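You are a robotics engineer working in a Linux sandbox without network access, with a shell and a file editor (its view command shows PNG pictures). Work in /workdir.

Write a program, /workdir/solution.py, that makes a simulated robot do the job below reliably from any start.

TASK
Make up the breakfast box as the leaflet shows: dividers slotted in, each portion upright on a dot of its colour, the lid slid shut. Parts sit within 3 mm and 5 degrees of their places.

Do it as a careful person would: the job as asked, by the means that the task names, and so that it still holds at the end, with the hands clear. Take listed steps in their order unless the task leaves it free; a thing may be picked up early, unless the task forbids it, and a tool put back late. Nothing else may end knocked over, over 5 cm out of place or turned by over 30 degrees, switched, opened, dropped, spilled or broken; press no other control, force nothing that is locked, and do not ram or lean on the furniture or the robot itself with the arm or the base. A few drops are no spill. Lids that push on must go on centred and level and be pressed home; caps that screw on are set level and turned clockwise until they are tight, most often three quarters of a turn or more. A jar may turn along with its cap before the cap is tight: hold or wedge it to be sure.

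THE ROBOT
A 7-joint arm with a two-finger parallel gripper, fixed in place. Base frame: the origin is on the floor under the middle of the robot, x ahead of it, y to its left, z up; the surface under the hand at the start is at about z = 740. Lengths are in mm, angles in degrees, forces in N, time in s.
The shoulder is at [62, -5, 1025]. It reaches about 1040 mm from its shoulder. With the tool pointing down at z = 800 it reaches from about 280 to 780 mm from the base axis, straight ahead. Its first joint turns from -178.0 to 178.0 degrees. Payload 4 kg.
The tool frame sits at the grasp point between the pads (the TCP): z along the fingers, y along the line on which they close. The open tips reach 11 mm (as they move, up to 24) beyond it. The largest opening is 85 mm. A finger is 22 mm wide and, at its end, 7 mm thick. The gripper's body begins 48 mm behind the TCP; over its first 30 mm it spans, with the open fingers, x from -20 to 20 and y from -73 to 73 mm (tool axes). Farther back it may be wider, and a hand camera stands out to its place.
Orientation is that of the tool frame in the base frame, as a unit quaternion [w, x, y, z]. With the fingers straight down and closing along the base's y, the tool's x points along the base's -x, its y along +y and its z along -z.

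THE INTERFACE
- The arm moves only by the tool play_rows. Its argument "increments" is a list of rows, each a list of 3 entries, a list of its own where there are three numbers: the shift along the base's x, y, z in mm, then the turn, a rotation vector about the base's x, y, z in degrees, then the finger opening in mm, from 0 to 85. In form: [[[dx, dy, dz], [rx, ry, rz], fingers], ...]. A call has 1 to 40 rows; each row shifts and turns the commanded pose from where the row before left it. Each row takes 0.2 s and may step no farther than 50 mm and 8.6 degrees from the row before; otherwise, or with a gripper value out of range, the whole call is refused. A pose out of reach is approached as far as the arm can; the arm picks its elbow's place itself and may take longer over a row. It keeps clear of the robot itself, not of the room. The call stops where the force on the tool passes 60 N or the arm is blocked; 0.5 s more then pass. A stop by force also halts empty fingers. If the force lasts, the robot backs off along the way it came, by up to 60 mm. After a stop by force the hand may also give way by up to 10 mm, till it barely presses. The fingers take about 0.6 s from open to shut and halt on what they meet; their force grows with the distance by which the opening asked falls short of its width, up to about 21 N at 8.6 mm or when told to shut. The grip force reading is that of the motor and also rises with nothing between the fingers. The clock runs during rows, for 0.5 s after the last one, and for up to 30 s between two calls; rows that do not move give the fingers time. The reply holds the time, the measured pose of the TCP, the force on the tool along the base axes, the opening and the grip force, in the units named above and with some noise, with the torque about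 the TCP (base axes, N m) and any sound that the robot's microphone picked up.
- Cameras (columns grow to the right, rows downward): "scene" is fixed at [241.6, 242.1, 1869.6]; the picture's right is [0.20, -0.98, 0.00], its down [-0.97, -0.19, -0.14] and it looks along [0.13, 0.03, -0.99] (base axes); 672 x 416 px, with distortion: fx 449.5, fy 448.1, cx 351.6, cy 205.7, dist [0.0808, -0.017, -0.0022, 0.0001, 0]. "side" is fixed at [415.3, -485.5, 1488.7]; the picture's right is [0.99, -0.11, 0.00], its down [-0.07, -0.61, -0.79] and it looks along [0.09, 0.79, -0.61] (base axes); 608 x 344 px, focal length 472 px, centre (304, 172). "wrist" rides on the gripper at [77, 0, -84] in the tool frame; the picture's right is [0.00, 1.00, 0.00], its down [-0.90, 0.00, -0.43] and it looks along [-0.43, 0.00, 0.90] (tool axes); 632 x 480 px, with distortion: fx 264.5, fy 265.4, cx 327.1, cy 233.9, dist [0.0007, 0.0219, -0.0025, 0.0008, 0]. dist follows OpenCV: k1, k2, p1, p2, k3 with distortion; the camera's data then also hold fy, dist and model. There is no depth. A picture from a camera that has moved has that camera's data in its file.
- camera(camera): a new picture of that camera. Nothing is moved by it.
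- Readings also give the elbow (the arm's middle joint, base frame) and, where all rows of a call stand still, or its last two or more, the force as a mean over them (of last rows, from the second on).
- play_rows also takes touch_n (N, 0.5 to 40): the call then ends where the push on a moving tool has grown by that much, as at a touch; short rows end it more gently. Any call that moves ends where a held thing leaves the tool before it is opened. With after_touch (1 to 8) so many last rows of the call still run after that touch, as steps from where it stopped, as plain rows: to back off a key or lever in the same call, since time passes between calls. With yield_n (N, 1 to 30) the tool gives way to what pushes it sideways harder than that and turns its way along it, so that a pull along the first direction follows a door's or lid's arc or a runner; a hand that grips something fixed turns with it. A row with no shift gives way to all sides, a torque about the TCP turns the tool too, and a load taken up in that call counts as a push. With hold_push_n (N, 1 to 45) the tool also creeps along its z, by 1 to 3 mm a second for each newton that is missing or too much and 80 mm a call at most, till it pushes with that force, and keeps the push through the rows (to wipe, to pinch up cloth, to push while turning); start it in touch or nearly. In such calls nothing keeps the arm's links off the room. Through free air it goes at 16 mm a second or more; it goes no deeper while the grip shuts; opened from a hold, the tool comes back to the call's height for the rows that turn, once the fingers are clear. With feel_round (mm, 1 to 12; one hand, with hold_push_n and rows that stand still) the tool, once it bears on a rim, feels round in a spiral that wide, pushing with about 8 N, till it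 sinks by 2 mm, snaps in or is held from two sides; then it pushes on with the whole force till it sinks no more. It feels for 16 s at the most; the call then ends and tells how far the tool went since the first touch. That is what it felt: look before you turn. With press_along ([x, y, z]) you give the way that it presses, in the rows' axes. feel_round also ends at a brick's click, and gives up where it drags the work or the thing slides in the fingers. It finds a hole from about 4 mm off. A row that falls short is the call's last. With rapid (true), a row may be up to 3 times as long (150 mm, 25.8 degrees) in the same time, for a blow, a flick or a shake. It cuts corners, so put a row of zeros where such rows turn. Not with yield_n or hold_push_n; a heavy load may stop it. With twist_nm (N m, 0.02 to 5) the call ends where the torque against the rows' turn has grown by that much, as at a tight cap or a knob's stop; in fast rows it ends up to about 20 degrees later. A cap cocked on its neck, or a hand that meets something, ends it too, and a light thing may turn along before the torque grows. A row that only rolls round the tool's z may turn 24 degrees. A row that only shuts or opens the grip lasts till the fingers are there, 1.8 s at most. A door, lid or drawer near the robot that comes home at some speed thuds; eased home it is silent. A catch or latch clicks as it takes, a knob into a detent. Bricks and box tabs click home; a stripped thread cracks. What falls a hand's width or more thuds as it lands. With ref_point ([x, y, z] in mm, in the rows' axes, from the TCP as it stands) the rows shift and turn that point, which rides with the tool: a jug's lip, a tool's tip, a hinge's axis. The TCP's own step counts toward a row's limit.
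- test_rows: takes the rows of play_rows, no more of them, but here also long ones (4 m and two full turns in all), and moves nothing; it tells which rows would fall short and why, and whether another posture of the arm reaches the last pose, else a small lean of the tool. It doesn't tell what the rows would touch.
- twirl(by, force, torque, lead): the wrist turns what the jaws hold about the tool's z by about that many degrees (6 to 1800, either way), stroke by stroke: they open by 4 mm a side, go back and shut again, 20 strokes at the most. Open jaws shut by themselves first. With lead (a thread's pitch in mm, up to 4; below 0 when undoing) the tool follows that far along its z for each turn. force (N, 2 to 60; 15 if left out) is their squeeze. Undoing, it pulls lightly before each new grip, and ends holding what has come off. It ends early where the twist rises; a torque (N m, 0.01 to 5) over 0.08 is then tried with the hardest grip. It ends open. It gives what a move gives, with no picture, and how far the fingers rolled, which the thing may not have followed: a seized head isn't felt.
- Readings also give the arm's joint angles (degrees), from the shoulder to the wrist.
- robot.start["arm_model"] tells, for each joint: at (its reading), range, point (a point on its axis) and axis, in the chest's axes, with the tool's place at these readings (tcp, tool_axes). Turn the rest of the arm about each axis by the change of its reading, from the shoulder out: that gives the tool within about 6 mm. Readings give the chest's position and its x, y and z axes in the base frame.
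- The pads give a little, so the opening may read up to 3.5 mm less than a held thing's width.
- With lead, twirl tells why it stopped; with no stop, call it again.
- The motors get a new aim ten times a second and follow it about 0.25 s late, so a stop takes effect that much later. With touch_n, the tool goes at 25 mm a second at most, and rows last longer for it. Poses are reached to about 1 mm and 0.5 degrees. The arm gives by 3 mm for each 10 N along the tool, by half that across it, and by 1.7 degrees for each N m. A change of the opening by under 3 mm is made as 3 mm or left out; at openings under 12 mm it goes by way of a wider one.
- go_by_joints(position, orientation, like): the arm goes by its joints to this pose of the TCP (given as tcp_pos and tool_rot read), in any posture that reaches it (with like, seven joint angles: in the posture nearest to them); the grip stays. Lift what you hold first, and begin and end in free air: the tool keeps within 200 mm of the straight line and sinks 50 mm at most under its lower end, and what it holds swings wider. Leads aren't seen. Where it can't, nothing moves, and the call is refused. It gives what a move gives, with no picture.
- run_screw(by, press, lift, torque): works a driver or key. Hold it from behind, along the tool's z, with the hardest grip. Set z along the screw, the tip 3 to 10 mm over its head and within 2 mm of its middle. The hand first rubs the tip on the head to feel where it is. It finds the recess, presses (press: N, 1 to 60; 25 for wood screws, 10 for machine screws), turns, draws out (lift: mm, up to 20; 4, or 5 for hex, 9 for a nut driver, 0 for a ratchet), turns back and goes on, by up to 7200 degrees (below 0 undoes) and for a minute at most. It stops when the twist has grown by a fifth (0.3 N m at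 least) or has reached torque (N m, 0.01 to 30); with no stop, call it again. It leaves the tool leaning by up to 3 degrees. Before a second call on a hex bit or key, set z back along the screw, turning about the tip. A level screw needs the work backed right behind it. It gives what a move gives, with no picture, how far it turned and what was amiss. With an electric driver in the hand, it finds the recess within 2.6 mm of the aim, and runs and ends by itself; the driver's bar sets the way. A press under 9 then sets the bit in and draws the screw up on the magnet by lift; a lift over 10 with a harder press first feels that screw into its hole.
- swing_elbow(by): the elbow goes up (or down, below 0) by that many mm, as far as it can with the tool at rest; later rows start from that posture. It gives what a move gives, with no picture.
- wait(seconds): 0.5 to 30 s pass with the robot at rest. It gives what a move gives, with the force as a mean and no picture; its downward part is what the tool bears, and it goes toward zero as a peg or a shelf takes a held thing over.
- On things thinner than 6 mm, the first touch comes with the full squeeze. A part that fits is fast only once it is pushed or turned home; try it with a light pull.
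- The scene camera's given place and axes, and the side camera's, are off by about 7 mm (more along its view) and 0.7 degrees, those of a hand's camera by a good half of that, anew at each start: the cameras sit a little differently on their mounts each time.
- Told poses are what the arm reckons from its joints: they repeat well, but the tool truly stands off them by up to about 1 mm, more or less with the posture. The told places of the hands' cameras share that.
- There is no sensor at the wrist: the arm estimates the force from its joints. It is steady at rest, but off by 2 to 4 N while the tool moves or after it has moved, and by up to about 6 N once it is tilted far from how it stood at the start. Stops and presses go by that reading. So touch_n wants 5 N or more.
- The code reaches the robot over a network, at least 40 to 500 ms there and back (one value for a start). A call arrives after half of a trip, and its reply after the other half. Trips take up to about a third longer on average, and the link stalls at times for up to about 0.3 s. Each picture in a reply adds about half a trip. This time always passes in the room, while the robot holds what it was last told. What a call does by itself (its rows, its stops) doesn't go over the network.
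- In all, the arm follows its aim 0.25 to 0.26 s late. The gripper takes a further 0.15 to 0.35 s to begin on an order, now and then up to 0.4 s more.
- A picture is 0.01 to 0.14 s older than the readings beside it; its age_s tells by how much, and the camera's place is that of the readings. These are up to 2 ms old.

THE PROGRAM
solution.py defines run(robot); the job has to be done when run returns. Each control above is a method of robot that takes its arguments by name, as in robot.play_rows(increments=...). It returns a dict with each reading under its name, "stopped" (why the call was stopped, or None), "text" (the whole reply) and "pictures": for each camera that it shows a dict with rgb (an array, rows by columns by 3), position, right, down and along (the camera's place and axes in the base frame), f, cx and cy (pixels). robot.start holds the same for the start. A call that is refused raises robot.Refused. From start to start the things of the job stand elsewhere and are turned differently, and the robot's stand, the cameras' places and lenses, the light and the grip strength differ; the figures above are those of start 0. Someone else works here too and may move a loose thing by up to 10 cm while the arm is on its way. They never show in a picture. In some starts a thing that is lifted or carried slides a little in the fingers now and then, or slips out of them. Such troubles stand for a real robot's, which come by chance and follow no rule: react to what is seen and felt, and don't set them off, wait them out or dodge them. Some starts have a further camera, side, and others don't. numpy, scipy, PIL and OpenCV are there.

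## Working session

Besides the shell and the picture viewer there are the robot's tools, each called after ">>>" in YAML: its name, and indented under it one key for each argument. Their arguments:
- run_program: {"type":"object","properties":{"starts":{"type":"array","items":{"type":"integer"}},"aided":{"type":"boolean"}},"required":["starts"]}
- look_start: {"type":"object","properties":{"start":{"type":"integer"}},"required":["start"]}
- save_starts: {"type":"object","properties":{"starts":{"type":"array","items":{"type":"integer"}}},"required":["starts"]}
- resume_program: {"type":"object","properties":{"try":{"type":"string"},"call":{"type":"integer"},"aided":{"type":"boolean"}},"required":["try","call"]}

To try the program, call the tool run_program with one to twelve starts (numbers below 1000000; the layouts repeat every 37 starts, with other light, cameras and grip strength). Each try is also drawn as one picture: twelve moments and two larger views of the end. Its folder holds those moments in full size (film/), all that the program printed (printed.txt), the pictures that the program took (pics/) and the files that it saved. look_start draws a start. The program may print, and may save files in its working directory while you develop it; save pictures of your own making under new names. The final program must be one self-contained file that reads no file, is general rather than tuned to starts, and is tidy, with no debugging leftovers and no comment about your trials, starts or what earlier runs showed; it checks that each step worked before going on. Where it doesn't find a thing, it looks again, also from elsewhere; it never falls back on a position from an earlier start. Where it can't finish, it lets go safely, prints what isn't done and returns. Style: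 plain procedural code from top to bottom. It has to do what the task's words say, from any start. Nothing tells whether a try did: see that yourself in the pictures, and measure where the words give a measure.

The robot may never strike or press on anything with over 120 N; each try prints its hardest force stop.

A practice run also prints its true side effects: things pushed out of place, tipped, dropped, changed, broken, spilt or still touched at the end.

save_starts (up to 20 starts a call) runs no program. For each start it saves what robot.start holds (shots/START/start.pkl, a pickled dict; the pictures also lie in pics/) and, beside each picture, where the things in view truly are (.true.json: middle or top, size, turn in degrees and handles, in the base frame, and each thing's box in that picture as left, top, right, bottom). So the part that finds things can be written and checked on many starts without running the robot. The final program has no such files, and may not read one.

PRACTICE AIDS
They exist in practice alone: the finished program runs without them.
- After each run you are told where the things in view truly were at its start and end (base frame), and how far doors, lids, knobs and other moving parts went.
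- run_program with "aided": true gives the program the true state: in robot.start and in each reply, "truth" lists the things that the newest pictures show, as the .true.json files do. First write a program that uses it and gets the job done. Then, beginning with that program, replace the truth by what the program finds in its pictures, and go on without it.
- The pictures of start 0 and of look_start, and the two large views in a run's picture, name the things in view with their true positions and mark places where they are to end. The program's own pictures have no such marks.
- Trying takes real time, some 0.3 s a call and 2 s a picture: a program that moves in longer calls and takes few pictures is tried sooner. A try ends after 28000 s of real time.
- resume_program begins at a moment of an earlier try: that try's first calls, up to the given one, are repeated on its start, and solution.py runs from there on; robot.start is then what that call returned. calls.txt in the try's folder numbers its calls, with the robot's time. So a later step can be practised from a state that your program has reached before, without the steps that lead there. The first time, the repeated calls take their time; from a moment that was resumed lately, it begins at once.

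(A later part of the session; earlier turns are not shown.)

```bash
cd /workdir && wc -l src/*.py && cat build.sh && cat src/00_head.py src/10_geom.py src/20_arm.py src/25_clear.py
```

```text
    81 src/00_head.py
    66 src/10_geom.py
   220 src/20_arm.py
    66 src/25_clear.py
   284 src/30_cam.py
   204 src/40_box.py
   147 src/45_hunt.py
   232 src/50_dividers.py
   207 src/55_fallen.py
   336 src/60_portion_sight.py
   323 src/70_portions.py
   228 src/80_lid.py
    32 src/90_run.py
  2426 total
#!/bin/sh
# concatenates the source parts (and optionally a dev file that overrides run) into solution.py
cd /workdir; cat src/*.py $@ > solution.py; python3 -m py_compile solution.py
"""Make up the breakfast box: dividers, back row, front row, sliding lid.

Lengths are in mm and angles in degrees. Once the box is found, all poses are
in the bench frame: the origin is in the middle of the box's floor as it first
stood, x runs along the box toward the end where the lid goes in, y toward the
back row, z up.
"""
import functools
import itertools
import math
from types import SimpleNamespace

import cv2
import numpy as np
from scipy.ndimage import gaussian_filter1d, map_coordinates
from scipy.optimize import least_squares, linear_sum_assignment
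from scipy.spatial.transform import Rotation

# The box and its parts.
FLOOR_IN_BASE = 755.2
MAT, TABLE, TABLE_EDGE = -6.0, -15.0, -290.0
PITCH, DOT_RADIUS = 64.0, 19.0
INNER, WALL = np.array([158.0, 62.0]), 8.0
RIM, SILL = 61.5, 51.5
LONG, SHORT, THICK, HIGH = 315.0, 123.0, 4.0, 34.0
LONG_RACK, SHORT_RACK, RACK_HEIGHT = np.array([180.0, 28.0]), np.array([80.0, 166.0]), 14.0
LID, HANDLE = np.array([324.0, 131.0, 5.0]), np.array([48.0, 15.0, 18.0])
GROOVE, LID_PLAY, LID_SHUT = 52.0, 0.8, 4.0
MOUTH = INNER[0] + WALL

# The dots in the leaflet's order: the back row, then the front row.
COLOURS = ["red", "orange", "purple", "brown", "yellow",
           "green", "black", "white", "white", "pink"]
DOTS = np.array([[(i - 2) * PITCH, side * PITCH / 2, 0.0]
                 for side in (1, -1) for i in range(5)])

# How each dot differs from the wood around it, in lightness, redness and yellowness.
DOT_SHADES = {"red": (-0.38, 0.5, -0.05), "orange": (-0.21, 0.14, 0.3), "purple": (-0.39, 0.09, -0.48),
              "brown": (-0.41, 0.08, -0.11), "yellow": (-0.03, 0.0, 0.3), "green": (-0.44, -0.52, -0.23),
              "black": (-0.85, -0.12, -0.35), "white": (0.32, -0.15, -0.39), "pink": (0.09, 0.13, -0.27)}

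# Each surface's palest and deepest tone, against white and the picture's middle lightness.
TONES = {"red": ((0.15, 0.35, 0.13), (-0.7, 1.25, 0.63)), "orange": ((0.3, 0.38, 0.52), (-0.35, 0.66, 1.6)),
         "purple": ((0.1, 0.12, -0.12), (-0.6, 0.5, -0.45)), "brown": ((-0.1, 0.16, 0.16), (-0.75, 0.35, 0.46)),
         "yellow": ((0.35, 0.09, 0.52), (-0.1, 0.15, 1.35)), "green": ((0.1, -0.2, 0.05), (-0.55, -0.6, 0.15)),
         "black": ((-0.1, -0.02, -0.04), (-1.4, 0.03, 0.02)), "white": ((0.75, -0.02, -0.04), (0.2, -0.04, -0.06)),
         "pink": ((0.5, 0.24, -0.02), (-0.1, 0.39, 0.02)), "mat": ((0.05, -0.13, -0.21), (-0.3, -0.21, -0.33)),
         "wood": ((0.35, 0.11, 0.25), (-0.1, 0.18, 0.4), (0.45, 0.12, 0.38), (-0.5, 0.27, 0.75))}

# The portions: radius and height by colour. Those in JARS have a white label and a rounded foot.
PORTIONS = {"red": (19.0, 46.0), "orange": (19.0, 46.0), "purple": (19.0, 46.0), "brown": (19.0, 46.0),
            "yellow": (18.5, 46.0), "green": (18.5, 44.0), "black": (18.5, 44.0),
            "white": (18.5, 40.0), "pink": (18.5, 40.0)}
JARS = ("red", "orange", "purple", "brown")
ROUNDING = {True: (1.5, 4.0), False: (0.5, 0.5)}
LABEL_EDGES = (-14.0, 2.8)
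RELEASE = 3.5
ASTRIDE = 28.5
PLAIN = 0.024

# The arm.
UPPER_ARM, FOREARM, WRIST_TO_TCP = 420.8, 314.3, 309.5
TRAVEL = 124.0
# Sections of a finger: how far behind the tip, how thick from the pad's face, half the width.
FINGER = ([(back, 7.3, 11.0) for back in np.arange(0, 37, 3.5)]
          + [(back, 13.5, 7.0) for back in np.arange(6.5, 39, 3.5)]
          + [(40, 17.0, 13), (45, 24.5, 14), (50, 29.0, 14), (55, 33.7, 14), (63, 33.7, 18), (71, 33.7, 20)])
# Spheres round the gripper's body, its camera and the wrist: x, y, z and radius in the tool frame.
BODY = np.array([(0, -20, -68, 24), (0, 20, -68, 24), (0, 0, -105, 44), (0, 0, -140, 48), (0, 0, -190, 52),
                 (0, 0, -250, 60), (0, 0, -310, 72), (72, 0, -98, 32), (45, 0, -125, 30)], float)
X, Y, Z = np.eye(3)
ORIGIN = SimpleNamespace(p=np.zeros(3), R=np.eye(3))

arm = SimpleNamespace()
bench = SimpleNamespace(astray=None, dividers=0, packed=0, portions=[None] * len(COLOURS), handled=set(), lid=None)


class Trouble(Exception):
    """A step that could not be done."""


# ---------------------------------------------------------------- geometry

def turn(vector):
    return Rotation.from_rotvec(vector, degrees=True).as_matrix()


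def turn_of(R):
    return Rotation.from_matrix(R).as_rotvec(degrees=True)


def unit(v):
    return v / np.maximum(np.linalg.norm(v, axis=-1, keepdims=True), 1e-9)


def wrap(angle, period=360.0):
    return (angle + period / 2) % period - period / 2


def heading(v):
    return math.degrees(math.atan2(v[1], v[0]))


def level(angle):
    """The level unit vector with this heading."""
    return np.array([math.cos(math.radians(angle)), math.sin(math.radians(angle)), 0.0])


def angle_between(a, b):
    return math.degrees(math.atan2(np.linalg.norm(np.cross(a, b)), np.dot(a, b)))


def tool_down(yaw, tilt=0.0):
    """Fingers down, the camera toward yaw; a positive tilt points them that way too."""
    return turn(Z * yaw) @ np.diag([1.0, -1.0, -1.0]) @ turn(Y * tilt)


def pose(p, R):
    return SimpleNamespace(p=np.array(p, float), R=np.array(R, float))


def chain(a, b):
    """Pose b, given in the frame of pose a, in a's own frame of reference."""
    return pose(a.p + a.R @ b.p, a.R @ b.R)


def inverse(a):
    return pose(-a.p @ a.R, a.R.T)


def shifted(a, shift):
    return pose(a.p + shift, a.R)


def nudged(a, x):
    """Pose a, shifted by x[:3] and turned by x[3:6] in its own axes."""
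    return chain(a, pose(x[:3], turn(x[3:6])))


def place(a, points):
    return np.asarray(points) @ a.R.T + a.p


def local(a, points):
    return (np.asarray(points) - a.p) @ a.R


# --------------------------------------------------------------------- arm

def start_arm(robot):
    model = robot.start["arm_model"]
    arm.robot = robot
    arm.base = ORIGIN
    arm.shoulder = np.array(robot.start["chest position"]) + [*model["point"][0][:2], model["point"][1][2]]
    arm.opening = 85.0
    arm.camera_error = np.zeros(6)
    arm.gain = np.ones(3, np.float32)
    arm.mounts = []
    arm.held = None
    arm.shunned = []
    note(robot.start)
    arm.aim = arm.at
    note_mount(robot.start["pictures"]["wrist"])


def note(reply):
    w, x, y, z = reply["tool_rot"]
    arm.reading = reply
    arm.at = chain(arm.base, pose(reply["tcp_pos"], Rotation.from_quat([x, y, z, w]).as_matrix()))
    arm.width = reply["gripper_width"]
    arm.force = arm.base.R @ reply["force"]


def use_frame(frame):
    """Reckon all poses from now on in this frame, which is given in the present one."""
    back = inverse(frame)
    arm.base, arm.aim, arm.at = (chain(back, a) for a in (arm.base, arm.aim, arm.at))


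def shoulder():
    return place(arm.base, arm.shoulder)


def raised_arm(tool):
    """The upper arm and the forearm as vectors, with the elbow at its highest; None if out of reach."""
    span = tool.p - WRIST_TO_TCP * tool.R[:, 2] - shoulder()
    length = np.linalg.norm(span)
    if length > UPPER_ARM + FOREARM - 1 or math.hypot(*span[:2]) < 240:
        return None
    along = span / length
    foot = (UPPER_ARM ** 2 - FOREARM ** 2 + length ** 2) / (2 * length)
    upper = foot * along + math.sqrt(UPPER_ARM ** 2 - foot ** 2) * unit(Z - along * along[2])
    return upper, span - upper


def reach_margin(tool, least_bend=2.0, most_elbow=135.0):
    """Degrees left to the nearest limit of elbow and wrist with the elbow up; below 0 if out of reach.

    The wrist has to stay bent downward: where it passes through straight, it flips.
    """
    z, links = tool.R[:, 2], raised_arm(tool)
    if links is None:
        return -90.0
    upper, fore = links
    elbow, wrist = angle_between(upper, fore), angle_between(fore, z)
    roll = angle_between(np.cross(z, np.cross(fore, z)), tool.R[:, 0])
    bend = math.degrees(math.atan2(np.cross(fore, z) @ unit(np.cross(upper, fore)), fore @ z))
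    return min(elbow - 28, most_elbow - elbow, wrist - 20, 108 - wrist, 150 - roll, bend - least_bend)


def swing_and_yaw(tool, roll=0.0):
    """The tool's lean and its yaw, the yaw unwrapped so that the last joint lies near roll."""
    z = tool.R[:, 2]
    swing = unit(np.cross(-Z, z)) * angle_between(-Z, z)
    ahead = heading(arm.base.R[:, 0])
    outward = ahead + wrap(heading(tool.p - WRIST_TO_TCP * z - shoulder()) - ahead)
    return swing, outward + roll + wrap(heading(turn(-swing) @ tool.R[:, 0]) - outward - roll)


def play(rows, **options):
    """Play rows of (shift, turn, opening); returns why they were stopped, or None."""
    for first in range(0, len(rows), 40):
        batch = rows[first:first + 40]
        note(arm.robot.play_rows(
            increments=[[(s @ arm.base.R).tolist(), (t @ arm.base.R).tolist(), min(float(g), 85.0)]
                        for s, t, g in batch],
            **options))
        for shift, rotation, arm.opening in batch:
            arm.aim = pose(arm.aim.p + shift, turn(rotation) @ arm.aim.R)
        stopped, error = arm.reading["stopped"], chain(inverse(arm.aim), arm.at)
        debug_lag(error)
        if np.linalg.norm(error.p) > 7 + 0.6 * np.linalg.norm(arm.force) or np.linalg.norm(turn_of(error.R)) > 5:
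            stopped = stopped or "it fell short"
        if stopped:
            arm.aim = arm.at
        if arm.held and ("left the tool" in (stopped or "") or arm.width < arm.held.width - 5):
            name, arm.held = arm.held.name, None
            raise Trouble(f"the {name} slipped out of the fingers")
        if stopped:
            return stopped
    return None


def rows_to(goal, start, opening, step, swivel):
    roll = arm.reading["joint angles"][6]
    swing0, yaw0 = swing_and_yaw(start, roll if start is arm.aim else 0.0)
    swing1, yaw1 = swing_and_yaw(goal)
    count = max(1, math.ceil(np.linalg.norm(goal.p - start.p) / step),
                math.ceil((abs(yaw1 - yaw0) + np.linalg.norm(swing1 - swing0)) / swivel))
    path = [turn(swing0 + (swing1 - swing0) * k) @ tool_down(yaw0 + (yaw1 - yaw0) * k)
            for k in np.linspace(0, 1, count + 1)]
    return [((goal.p - start.p) / count, turn_of(b @ a.T), opening) for a, b in zip(path, path[1:])]


def move(*goals, opening=None, step=40.0, swivel=8.0, **options):
    """Move the tool through these poses along straight lines; returns why it was stopped, or None."""
    opening = arm.opening if opening is None else opening
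    rows = []
    for start, goal in zip((arm.aim, *goals), goals):
        rows += rows_to(goal, start, opening, step, swivel)
    return play(rows, **options)


def raise_elbow():
    """Keep the elbow up, away from the furniture."""
    links = raised_arm(arm.aim)
    if links:
        sag = (shoulder() + links[0] - place(arm.base, arm.reading["elbow"]))[2]
        if sag > 12:
            note(arm.robot.swing_elbow(by=float(sag)))


def unwind():
    """High over the table, take up the usual posture again: elbow up, wrist bent down and not rolled."""
    move(shifted(arm.aim, Z * max(0.0, 200 - arm.aim.p[2])), step=20.0)
    ahead = heading(np.array([150.0, -120.0, 0.0]) - shoulder())
    tool = pose(shoulder() * [1, 1, 0] + 540 * level(ahead) + Z * 300, tool_down(ahead, 15.0))
    move(pose(tool.p, tool_down(heading(arm.aim.R[:, 0]))))
    raise_elbow()
    told = chain(inverse(arm.base), tool)
    x, y, z, w = Rotation.from_matrix(told.R).as_quat()
    note(arm.robot.go_by_joints(position=told.p.tolist(), orientation=[w, x, y, z],
                                like=[heading(told.p - arm.shoulder), 10, 0, 95, 0, 60, 0]))
    arm.aim = arm.at


def travel(goal, opening=None):
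    """Go up, across and down to a pose, and get there in the usual posture."""
    for again in (True, False):
        height = max(TRAVEL, min(arm.aim.p[2], goal.p[2]))
        way = [shifted(a, Z * (height - a.p[2])) for a in (arm.aim, goal) if a.p[2] < height - 1]
        if np.linalg.norm(goal.p - arm.aim.p) < 12:
            way = []
        stopped = move(*way, goal, opening=opening)
        if not stopped and arm.reading["joint angles"][5] > 0:
            return raise_elbow()
        debug("unwind", stopped, arm.reading["joint angles"])
        if again:
            unwind()
    arm.shunned.append((goal, 70.0))
    raise Trouble(f"the arm did not get where it should: {stopped or 'its wrist flipped'}")


def set_fingers(opening):
    still = np.zeros(3)
    return play([(still, still, opening)] * 2)


def settle():
    """Let the arm come to rest; unless it presses on something, bring the reckoned aim toward the measured pose."""
    note(arm.robot.wait(seconds=0.5))
    error = chain(inverse(arm.aim), arm.at)
    if np.linalg.norm(arm.force) < 7:
        arm.aim = nudged(arm.aim, 0.3 * np.r_[error.p, turn_of(error.R)])


def lower(goal, height, force, way=Z):
    """Come down to a pose, at last against this way and feeling for a touch; True if kept from it."""
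    near = shifted(goal, way * height)
    stopped = (move(shifted(near, Z * max(0.0, (arm.aim.p - near.p)[2])), near, step=15.0)
               or move(goal, step=4.0, touch_n=force))
    return bool(stopped) and (arm.at.p - goal.p) @ way > 2.0


def reach_down(tool, height, name, way=Z):
    """Come down to take a thing; a pose at which the fingers meet something is not tried again."""
    if lower(tool, height, 8.0, way):
        arm.shunned.append((tool, 10.0))
        raise Trouble(f"the fingers met something beside the {name}")


def grasp(name, solid, width, opening):
    """Shut the fingers on a thing of this width; solid is its shape in the tool's frame."""
    set_fingers(opening)
    if not width - 6 < arm.width < width + 4.5:
        raise Trouble(f"the {name} was missed")
    arm.held = SimpleNamespace(name=name, width=arm.width, origin=arm.aim, **vars(solid))


def release(gap):
    """Open the fingers by this much and draw them up."""
    opening, arm.held = arm.held.width + gap, None
    set_fingers(opening)
    move(shifted(arm.aim, Z * 40), step=6.0)


def free_hand():
    """Put a held thing back where it was taken, and bring the hand up and open."""
    if arm.held:
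        origin = arm.held.origin
        travel(shifted(origin, Z * 70))
        lower(origin, 35.0, 10.0)
        release(6.0)
    move(shifted(arm.aim, Z * max(0.0, TRAVEL - arm.aim.p[2])), step=15.0)
    set_fingers(85.0)


def tool_for(at):
    """The tool's pose that brings the held thing to this pose."""
    return chain(at, inverse(arm.held.pose))


def tip_reach(opening):
    """How far the fingertips stand out beyond the TCP."""
    return float(np.interp(opening, [0, 20, 40, 60, 85], [23.6, 23.7, 22.0, 18.7, 10.7]))


# --------------------------------------------------------------- clearance

def block(frame, centre, size):
    return SimpleNamespace(pose=chain(frame, pose(centre, np.eye(3))), half=np.array(size) / 2, round=False)


def can(frame, radius, height):
    return SimpleNamespace(pose=frame, half=np.array([radius, radius, height / 2]), round=True)


def held_solids(tool):
    """What the hand holds, with the tool at this pose."""
    if arm.held is None:
        return []
    return [SimpleNamespace(pose=chain(tool, arm.held.pose), half=arm.held.half, round=arm.held.round)]


def distance_to(solid, points):
    inside = local(solid.pose, points)
    if solid.round:
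        beyond = np.stack([np.hypot(inside[..., 0], inside[..., 1]), np.abs(inside[..., 2])], -1) - solid.half[1:]
    else:
        beyond = np.abs(inside) - solid.half
    return np.linalg.norm(np.maximum(beyond, 0), axis=-1) + np.minimum(beyond.max(axis=-1), 0)


@functools.lru_cache(maxsize=None)
def hand_spheres(opening):
    tip = tip_reach(opening)
    fingers = [(x, side * (opening / 2 + out), tip - back, 0.0) for back, thick, half in FINGER
               for side in (1, -1) for out in np.linspace(0, thick, 5 if back < 7 else 2)
               for x in np.linspace(-half, half, 7 if back < 7 else 5)]
    return np.vstack([fingers, BODY])


def clearance(tool, opening, solids, ground=MAT):
    """The least gap between the hand and these solids, the ground, the leaflet, or the walls and cabinet.

    Over a portion that has rolled toward the leaflet, the air is free.
    """
    spheres = hand_spheres(opening)
    points, radii = place(tool, spheres[:, :3]), spheres[:, 3]
    x, y, z = points.T
    behind = [np.where(np.abs(x) < 300, 95.0, 135.0) - y]
    behind += [42.0 - np.hypot(x - at.p[0], y - at.p[1]) for at in bench.portions if at and at.p[1] > 70]
    gaps = [z - np.where(radii > 0, MAT + 20, ground),
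            np.max(behind, axis=0) + 0.2 * np.minimum(z, 350.0),
            x + 520.0,
            np.hypot(np.maximum(560.0 - x, 0), np.maximum(195.0 - z, 0))]
    gaps += [distance_to(solid, points) for solid in solids]
    return float(np.min(np.min(gaps, axis=0) - radii))


def shunned(tool):
    """Whether a pose is much like one that has failed in this step."""
    return any(np.linalg.norm(tool.p - failed.p) + np.linalg.norm(turn_of(tool.R @ failed.R.T)) / 2 < radius
               for failed, radius in arm.shunned)


def reachable(tool):
    """Whether the arm can take this pose and also go straight up from it to travel."""
    above = shifted(tool, Z * max(0.0, TRAVEL - tool.p[2]))
    return (min(reach_margin(tool), reach_margin(above)) > 0 and clearance(above, 85.0, []) > 5
            and not shunned(tool) and not shunned(above))
```

```bash
cd /workdir && cat src/80_lid.py src/90_run.py; cat dev/rec.py
```

```text
# ----------------------------------------------------------------- the lid

def lid_handle(at):
    return block(at, Z * (LID[2] + HANDLE[2]) / 2, HANDLE)


def fit_lid(views, at, spread, reaches, hiding=()):
    """Fit the lid's plate and handle to the edges in the views; spread is for its shift and turn in its own axes."""
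    plate = sights_of(views, lambda x, eye: block_outline(nudged(at, x), LID, eye, 6.0), seen_past(hiding))
    handle = sights_of(views, lambda x, eye: block_outline(lid_handle(nudged(at, x)).pose, HANDLE, eye, 3.0))
    x, share = fit_outline(plate + handle, spread, reaches)
    return nudged(at, x), share


def spot_lid(views):
    """The pose of the lid where it lies outside the box, or None."""
    points = grid((-480, -330), (560, 100), 4.0, MAT + LID[2])
    walnut = mean_plan(views, lambda view: colour_maps(view)["brown"], points + Z * (HANDLE[2] - 4))
    wood = mean_plan(views, lambda view: colour_maps(view)["wood"], points)
    mat = mean_plan(views, lambda view: colour_maps(view)["mat"], points)
    border, _, outward = block_outline(ORIGIN, LID * [1, 1, 0.001], Z * 1e4, 25.0)
    border, outward = border[outward[:, 2] > 0, :2], outward[outward[:, 2] > 0, :2]
    weight = np.full(len(border), 1 / len(border))
    patterns = [np.array([(x, 0, 0.1) for x in np.linspace(-16, 16, 5)]), np.c_[border - 7 * outward, 0.5 * weight],
                np.r_[np.c_[border + 5 * outward, weight], np.c_[border - 5 * outward, -weight]]]
    at, score = peak_pose(*best_matches([walnut, wood, mat], patterns, points, np.arange(-90, 90, 2.0)), points)
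    at, share = fit_lid(views, shifted(at, -Z * LID[2] / 2), [4, 4, 0.5, 0.1, 0.1, 2], (8, 4, 2), [box_block()])
    return at if score > 0.6 and share > 0.5 else None


def lid_views(x, y):
    return [look_at((x + more, y, 0), 330.0, 90.0, 15.0) for more in (-40, 40)]


def find_lid():
    for x, y in ((0, -190), (250, -130), (-250, -170), (0, -190)):
        at = spot_lid(lid_views(x, y))
        if at:
            return at
    raise Trouble("the lid was not found")


def lid_place(along):
    """The lid in the box's grooves, its middle this far along."""
    return chain(bench.box, pose([along, 0, GROOVE + LID[2] / 2], np.eye(3)))


def lid_entering(depth, inset, rise, skew):
    """The lid askew at the box's mouth, its front corner leading and the other one a little higher.

    The leading corner is this deep in the box and this high over the sill; at the mouth,
    the lid's side is this far from the wall of the front groove.
    """
    across = inset + depth * math.tan(math.radians(skew)) - LID[1] / 2 - LID_PLAY
    corner = pose([MOUTH - depth, across, GROOVE + rise], turn(-Z * skew) @ turn(X * skew / 10))
    return chain(bench.box, chain(corner, pose(LID / 2, np.eye(3))))


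def lid_over_rim(grip, side):
    """The lid just over the box and off to one side, where the hand camera sees the other side's rim."""
    return nudged(lid_place(190.0 if grip.R[0, 0] < 0 else 80.0), [0, 24.0 * side, 19.0, 0, 0, 0])


def lid_grip(at):
    """The tool's pose on the lid's handle with which the arm best reaches the lid and the box's mouth."""
    def grip_of(yaw, tilt):
        R = tool_down(yaw, tilt)
        return pose(Z * (LID[2] / 2 + 2.5 + 11 * abs(R[2, 0])) - R[:, 2] * tip_reach(HANDLE[1]), R)

    def merit(grip):
        frames = (at, shifted(at, Z * 80), lid_entering(-10, 8, 19, 7), lid_over_rim(grip, 1), lid_place(135.0))
        margins = [min(reach_margin(tool), clearance(tool, 32.0, [], TABLE) + 5)
                   for tool in (chain(frame, grip) for frame in frames)]
        return min(8.0, *margins) - angle_between(grip.R[:, 2], -Z) / 10

    grip = max((grip_of(yaw, tilt) for yaw in (180.0, 0.0) for tilt in range(-10, 35, 5)), key=merit)
    debug("grip", grip.R[0], merit(grip))
    return grip


def take_lid():
    at = find_lid()
    track_box()
    grip = lid_grip(at)
    travel(shifted(chain(at, grip), Z * 70), opening=85.0)
    seen, share = fit_lid([look()], at, [2, 2, 0.3, 0.01, 0.01, 0.5], (6, 3, 2), [box_block()])
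    if share < 0.5:
        raise Trouble("the lid is no longer where it was")
    tool = chain(seen, grip)
    set_fingers(32.0)
    reach_down(tool, 28.0, "lid's handle")
    grasp("lid", block(inverse(grip), np.zeros(3), LID), HANDLE[1], 0.0)
    move(shifted(tool, Z * 30), shifted(tool, Z * 80), step=8.0)


def measure_held_lid(view):
    seen, share = fit_lid([view], chain(view.tool, arm.held.pose), [2, 1, 2, 1, 2, 1], (10, 5, 3, 2))
    debug_held(view, seen, share)
    if share < 0.5:
        raise Trouble("the lid is not seen in the hand")
    arm.held.pose = chain(inverse(view.tool), seen)


def arm_solids():
    """Blocks round the arm's three long links."""
    joints = [shoulder(), place(arm.base, arm.reading["elbow"]), place(arm.at, -Z * WRIST_TO_TCP), arm.at.p]
    return [block(stand((a + b) / 2, unit(b - a)), np.zeros(3), (150, 150, np.linalg.norm(b - a) + 120))
            for a, b in zip(joints, joints[1:])]


def overview():
    """The scene camera's view, and a test for what the arm leaves open in it."""
    settle()
    return make_view(arm.robot.camera(camera="scene")["pictures"]["scene"], False), seen_past(arm_solids())


def box_drift(before):
    """How far the box has been pushed along since this overview; 0 where the arm hides it."""
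    (first, was_open), (second, is_open) = before, overview()
    points = place(bench.box, grid((-150, -44), (60, 45), 4.0, 40.0)).reshape(-1, 3)
    points = points[was_open(first, points) & is_open(second, points)]
    if len(points) < 150:
        return 0.0
    old = shade(sample(first.rgb, project(first, points)))
    shifts = np.arange(0.0, 61.0, 1.0)
    changes = np.array([shade(sample(second.rgb, project(second, points - shift * bench.box.R[:, 0]))) - old
                        for shift in shifts])
    drift = shifts[np.abs(changes - np.median(changes, axis=1, keepdims=True)).mean(axis=(1, 2)).argmin()]
    if drift: debug("drift", drift)
    return drift


def sight_mouth():
    """Measure the box past both sides of the held lid, with the arm much as it will stand to slide it in."""
    views = []
    for side in (1, -1):
        move(tool_for(lid_over_rim(inverse(arm.held.pose), side)), step=20.0)
        raise_elbow()
        views.append(look())
        measure_held_lid(views[-1])
    old = bench.box
    at, share = fit_box(views, bench.box)
    debug("box", share, local(old, at.p), turn_of(old.R.T @ at.R)[2] * 10)
    if share < 0.5:
        raise Trouble("the box is not seen beside the lid")
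    bench.box = at


def enter_lid():
    """Set one corner of the lid against its groove, square the lid up and slide it in till the box bears it."""
    sight_mouth()
    move(tool_for(lid_entering(-10, 8, 19, 7)), step=15.0)
    measure_held_lid(look())
    outside = tool_for(lid_entering(-10, 8, 3, 7))
    move(outside, step=5.0)
    before = overview()
    stopped = None
    for way in ((8, 8, 3, 7), (8, 8, 0, 7), (8, -2, 0, 7), (16, -2, 0, 5), (26, -1.2, 0, 0)):
        stopped = stopped or move(tool_for(lid_entering(*way)), step=2.0, swivel=0.6, touch_n=15.0)
    bench.box = nudged(bench.box, [0, -0.6, 0, 0, 0, -0.35])
    for along in (MOUTH + LID[0] / 2 - 30, 260.0, 200.0, 135.0):
        stopped = stopped or move(tool_for(lid_place(along)), step=5.0, touch_n=15.0)
        if stopped or (along > 150 and box_drift(before) > 14):
            break
    else:
        bench.lid = chain(arm.at, arm.held.pose)
        old = bench.box
        at, share = fit_box([look()], bench.box)
        debug("in", share, local(old, at.p), arm.force)
        if share > 0.35:
            return release(11.0)
    bench.lid = None
    move(tool_for(lid_place(MOUTH + LID[0] / 2 + 20)), step=8.0)
    raise Trouble("the lid did not run into its grooves")


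def lid_gap():
    """Measure from above how far the lid is from shut."""
    free_hand()
    along = local(bench.box, bench.lid.p)[0]
    view = look_at(place(bench.box, [along / 2 - 20, 0, RIM]), 260.0, 90.0, 20.0)
    track_box(view)
    starts = [lid_handle(lid_place(along + more)).pose for more in (0, 10, -10, 20, 30)]
    handle, share = max((fit_block([view], HANDLE, start, [5, 1, 1, 0.01, 0.01, 0.01], (8, 4, 2)) for start in starts),
                        key=lambda fit: fit[1])
    debug("gap", share, local(bench.box, handle.p))
    if share < 0.5:
        raise Trouble("the lid is not seen on the box")
    along = local(bench.box, handle.p)[0]
    bench.lid = lid_place(along)
    return along - LID_SHUT


def push_lid(gap):
    """Push the lid home by its handle with the fingers shut."""
    start, end = LID_SHUT + gap + 7, LID_SHUT - 2.5

    def pusher(along, R):
        tip = np.array([along + HANDLE[0] / 2 + 11, 0, GROOVE + LID[2] + 4 + 7 * abs(R[1, 2])])
        return chain(bench.box, pose(tip - R[:, 2] * tip_reach(0.0), R))

    def merit(R):
        margins = [reach_margin(shifted(pusher(along, R), Z * up)) for along in (start, end) for up in (0, 45)]
        return min(8.0, *margins) - angle_between(R[:, 2], -Z) / 10

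    R = max((turn(X * lean) @ tool_down(yaw) for yaw in (0.0, 180.0) for lean in range(0, 35, 5)), key=merit)
    travel(shifted(pusher(start, R), Z * 45), opening=0.0)
    reach_down(pusher(start, R), 25.0, "lid's handle")
    if not move(pusher(min(start, LID_SHUT + 8), R), step=5.0, touch_n=25.0):
        move(pusher(end, R), step=2.0, touch_n=25.0)
    settle()
    along = LID_SHUT + max(0.0, local(bench.box, arm.at.p)[0] - local(bench.box, pusher(LID_SHUT, R).p)[0])
    bench.lid = lid_place(along)
    move(pusher(along + 5, R), step=5.0)


def shut_lid():
    if not bench.lid:
        take_lid()
        enter_lid()
    for _ in range(3):
        gap = lid_gap()
        if gap < 1.0:
            return
        push_lid(gap)
    raise Trouble("the lid does not slide home")


# ----------------------------------------------------------------- the job

def attempt(step, *arguments):
    """Do a step; after trouble, free the hand and begin it anew. Returns whether it was done."""
    arm.shunned = []
    for _ in range(12):
        try:
            step(*arguments)
            return True
        except (Trouble, arm.robot.Refused) as trouble:
            print(f"Trouble: {trouble}")
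        for _ in range(2):
            try:
                free_hand()
                break
            except (Trouble, arm.robot.Refused) as trouble:
                print(f"Trouble: {trouble}")
    return False


def run(robot):
    start_arm(robot)
    steps = [("finding the box", find_box), ("measuring the box", calibrate), ("finding the parts", find_parts),
             ("the long divider", slot_divider, 0)]
    steps += [(f"short divider {index}", slot_divider, index) for index in range(1, 5)]
    steps += [(f"the {colour} portion", pack, index) for index, colour in enumerate(COLOURS)]
    steps += [("the lid", shut_lid)]
    for number, (_, *step) in enumerate(steps):
        if not attempt(*step):
            print("Not done: " + ", ".join(name for name, *_ in steps[number:]))
            return
    print("The breakfast box is made up.")
import pickle, time
np.set_printoptions(precision=1, suppress=True, linewidth=200)
LOG=[]
_make_view=make_view
TRUTH=[None]
import builtins
DBG=open('debug.txt','w')
def dprint(*a,**k): builtins.print(*a,file=DBG,flush=True,**k)
def print(*a):
    dprint(*a)
    if "dropped" not in str(a): builtins.print(LABEL[0],*a)
class Spy:
    def __init__(s,r):
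        s.n=0
        for k,p in r.start['pictures'].items(): p['_n']=k
        s.r=r; s.start=r.start; s.Refused=r.Refused; TRUTH[0]=r.start.get('truth')
    def __getattr__(s,k):
        def f(**a):
            o=getattr(s.r,k)(**a)
            if k=='camera':
                o['pictures'][a['camera']]['_n']=s.n; s.n+=1
            if o.get('truth'): TRUTH[0]=o['truth']
            if o.get('stopped'): dprint('   STOP',LABEL[0],o['time'],k,o['stopped'][:60],np.round(chain(arm.base,pose(o['tcp_pos'],np.eye(3))).p))
            if 'sound' in o.get('text','').lower(): dprint('   SOUND',LABEL[0],[l[:60] for l in o['text'].split('\n') if 'sound' in l.lower()])
            return o
        return f
LABEL=['']
def make_view(picture,on_hand):
    v=_make_view(picture,on_hand)
    import sys
    fr=sys._getframe(1); names=[]
    while fr and len(names)<5: names.append(fr.f_code.co_name); fr=fr.f_back
    LOG.append(dict(label=LABEL[0],callers=names,n=picture['_n'],joints=arm.reading['joint angles'],lid=bench.lid,told=v.told,on_hand=on_hand,width=v.width,focal=v.focal,centre=v.centre,dist=v.dist,truth=TRUTH[0],box=getattr(bench,'box',None),base=arm.base,held=arm.held and SimpleNamespace(**vars(arm.held)),portions=list(bench.portions),packed=bench.packed,dividers=bench.dividers,time=arm.reading['time']))
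    return v
def dump():
    pickle.dump(dict(views=LOG,arm={k:v for k,v in vars(arm).items() if k not in('robot','reading')},bench=vars(bench)),open('views.pkl','wb'))
def true_pose(t):
    return chain(arm.base,pose(t['centre'],turn(Z*t['yaw'])))
def debug(*a,**k):
    dprint(LABEL[0],*[round(float(x),2) if isinstance(x,(float,np.floating)) else (x[:40] if isinstance(x,str) else x) for x in a],**k)
def truths(word):
    return [(true_pose(t),t) for t in TRUTH[0] or [] if word in t['name']]
NAMES={'stra':'red','marm':'orange','plum':'purple','nut ':'brown','bisc':'yellow','gree':'green','grou':'black','crea':'white','suga':'pink'}
def debug_truth(i):
    if not TRUTH[0]: return
    at=bench.portions[i]; c=[(np.linalg.norm(true_pose(t).p-at.p),true_pose(t).p,t['tilt']) for t in TRUTH[0] or [] if NAMES.get(t['name'][:4])==COLOURS[i]]
    if c: _,p,t=min(c,key=lambda a:a[0])
    if c and (np.linalg.norm(at.p-p)>2 or t or at.R[2,2]<0.99): debug('at',at.p,'err',at.p-p,'tilt',angle_between(at.R[:,2],Z),t)

def report():
    if not TRUTH[0]: return
    D=[p for p,t in truths('divider')]
    if len(D)<5: return
    c=np.mean([d.p for d in D],0)*[1,1,0]; S=sorted((d.p for d in D[1:]),key=lambda p:p[0]); B=pose(c,turn(Z*heading(3*(S[3]-S[0])+S[2]-S[1])))
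    out=[]
    for p,t in truths(''):
        q=local(B,p.p)
        if NAMES.get(t['name'][:4]): e=min((q-d for d in DOTS),key=np.linalg.norm); out.append(f"{t['name'][:4]} {e[0]:.1f},{e[1]:.1f}"+(f" TILT {t['tilt']}" if t['tilt'] else ''))
        if 'lid' in t['name']: out.append(f'lid {q}')
    dprint('box',c,round(heading(B.R[:,0]),1),'; '.join(out))

def debug_held(view,seen,share):
    was=chain(view.tool,arm.held.pose); d=(seen.p-was.p)@view.tool.R; r=turn_of(seen.R@was.R.T)@view.tool.R
    c=[(np.linalg.norm(true_pose(t).p-seen.p),t) for t in TRUTH[0] or []]; e=None
    if c and 'lid' not in arm.held.name: t=min(c,key=lambda a:a[0])[1]; e=(true_pose(t).p-seen.p)@view.tool.R
    if share<0.5 or np.linalg.norm(d)>2 or np.linalg.norm(r)>1.2 or (e is not None and np.linalg.norm(e)>3): debug('held',arm.held.name[:6],share,d,r,'true-seen',e)
_attempt=attempt
def attempt(step,*a):
    LABEL[0]=step.__name__[0]+''.join(map(str,a)) if a else step.__name__[:4]
    if step.__name__ in SKIP: return True
    return _attempt(step,*a)
SKIP=[]
_run=run
def run(robot):
    try:
        _run(Spy(robot)); report()
        dprint('box at',bench.box.p,round(heading(bench.box.R[:,0]),1),'cpu',round(time.process_time()))
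    finally: dump()
def debug_lag(error):
    if not arm.reading['stopped'] and (np.linalg.norm(error.p)>4 or np.linalg.norm(turn_of(error.R))>2): debug('lag',arm.reading['time'],error.p,turn_of(error.R),arm.force)
def debug_astray(at):
    c=[(np.linalg.norm(p.p-at.p),p,t) for p,t in truths('divider')]
    if c: _,p,t=min(c,key=lambda a:a[0]); debug('astray',at.p,'err',at.p-p.p,'tilt',angle_between(at.R[:,2],Z),t['tilt'],'top',heading(at.R[:,2]))
_push=push
def push(tool,shift): debug('push',tool.p,shift,'lean',angle_between(tool.R[:,2],-Z)); return _push(tool,shift)
```

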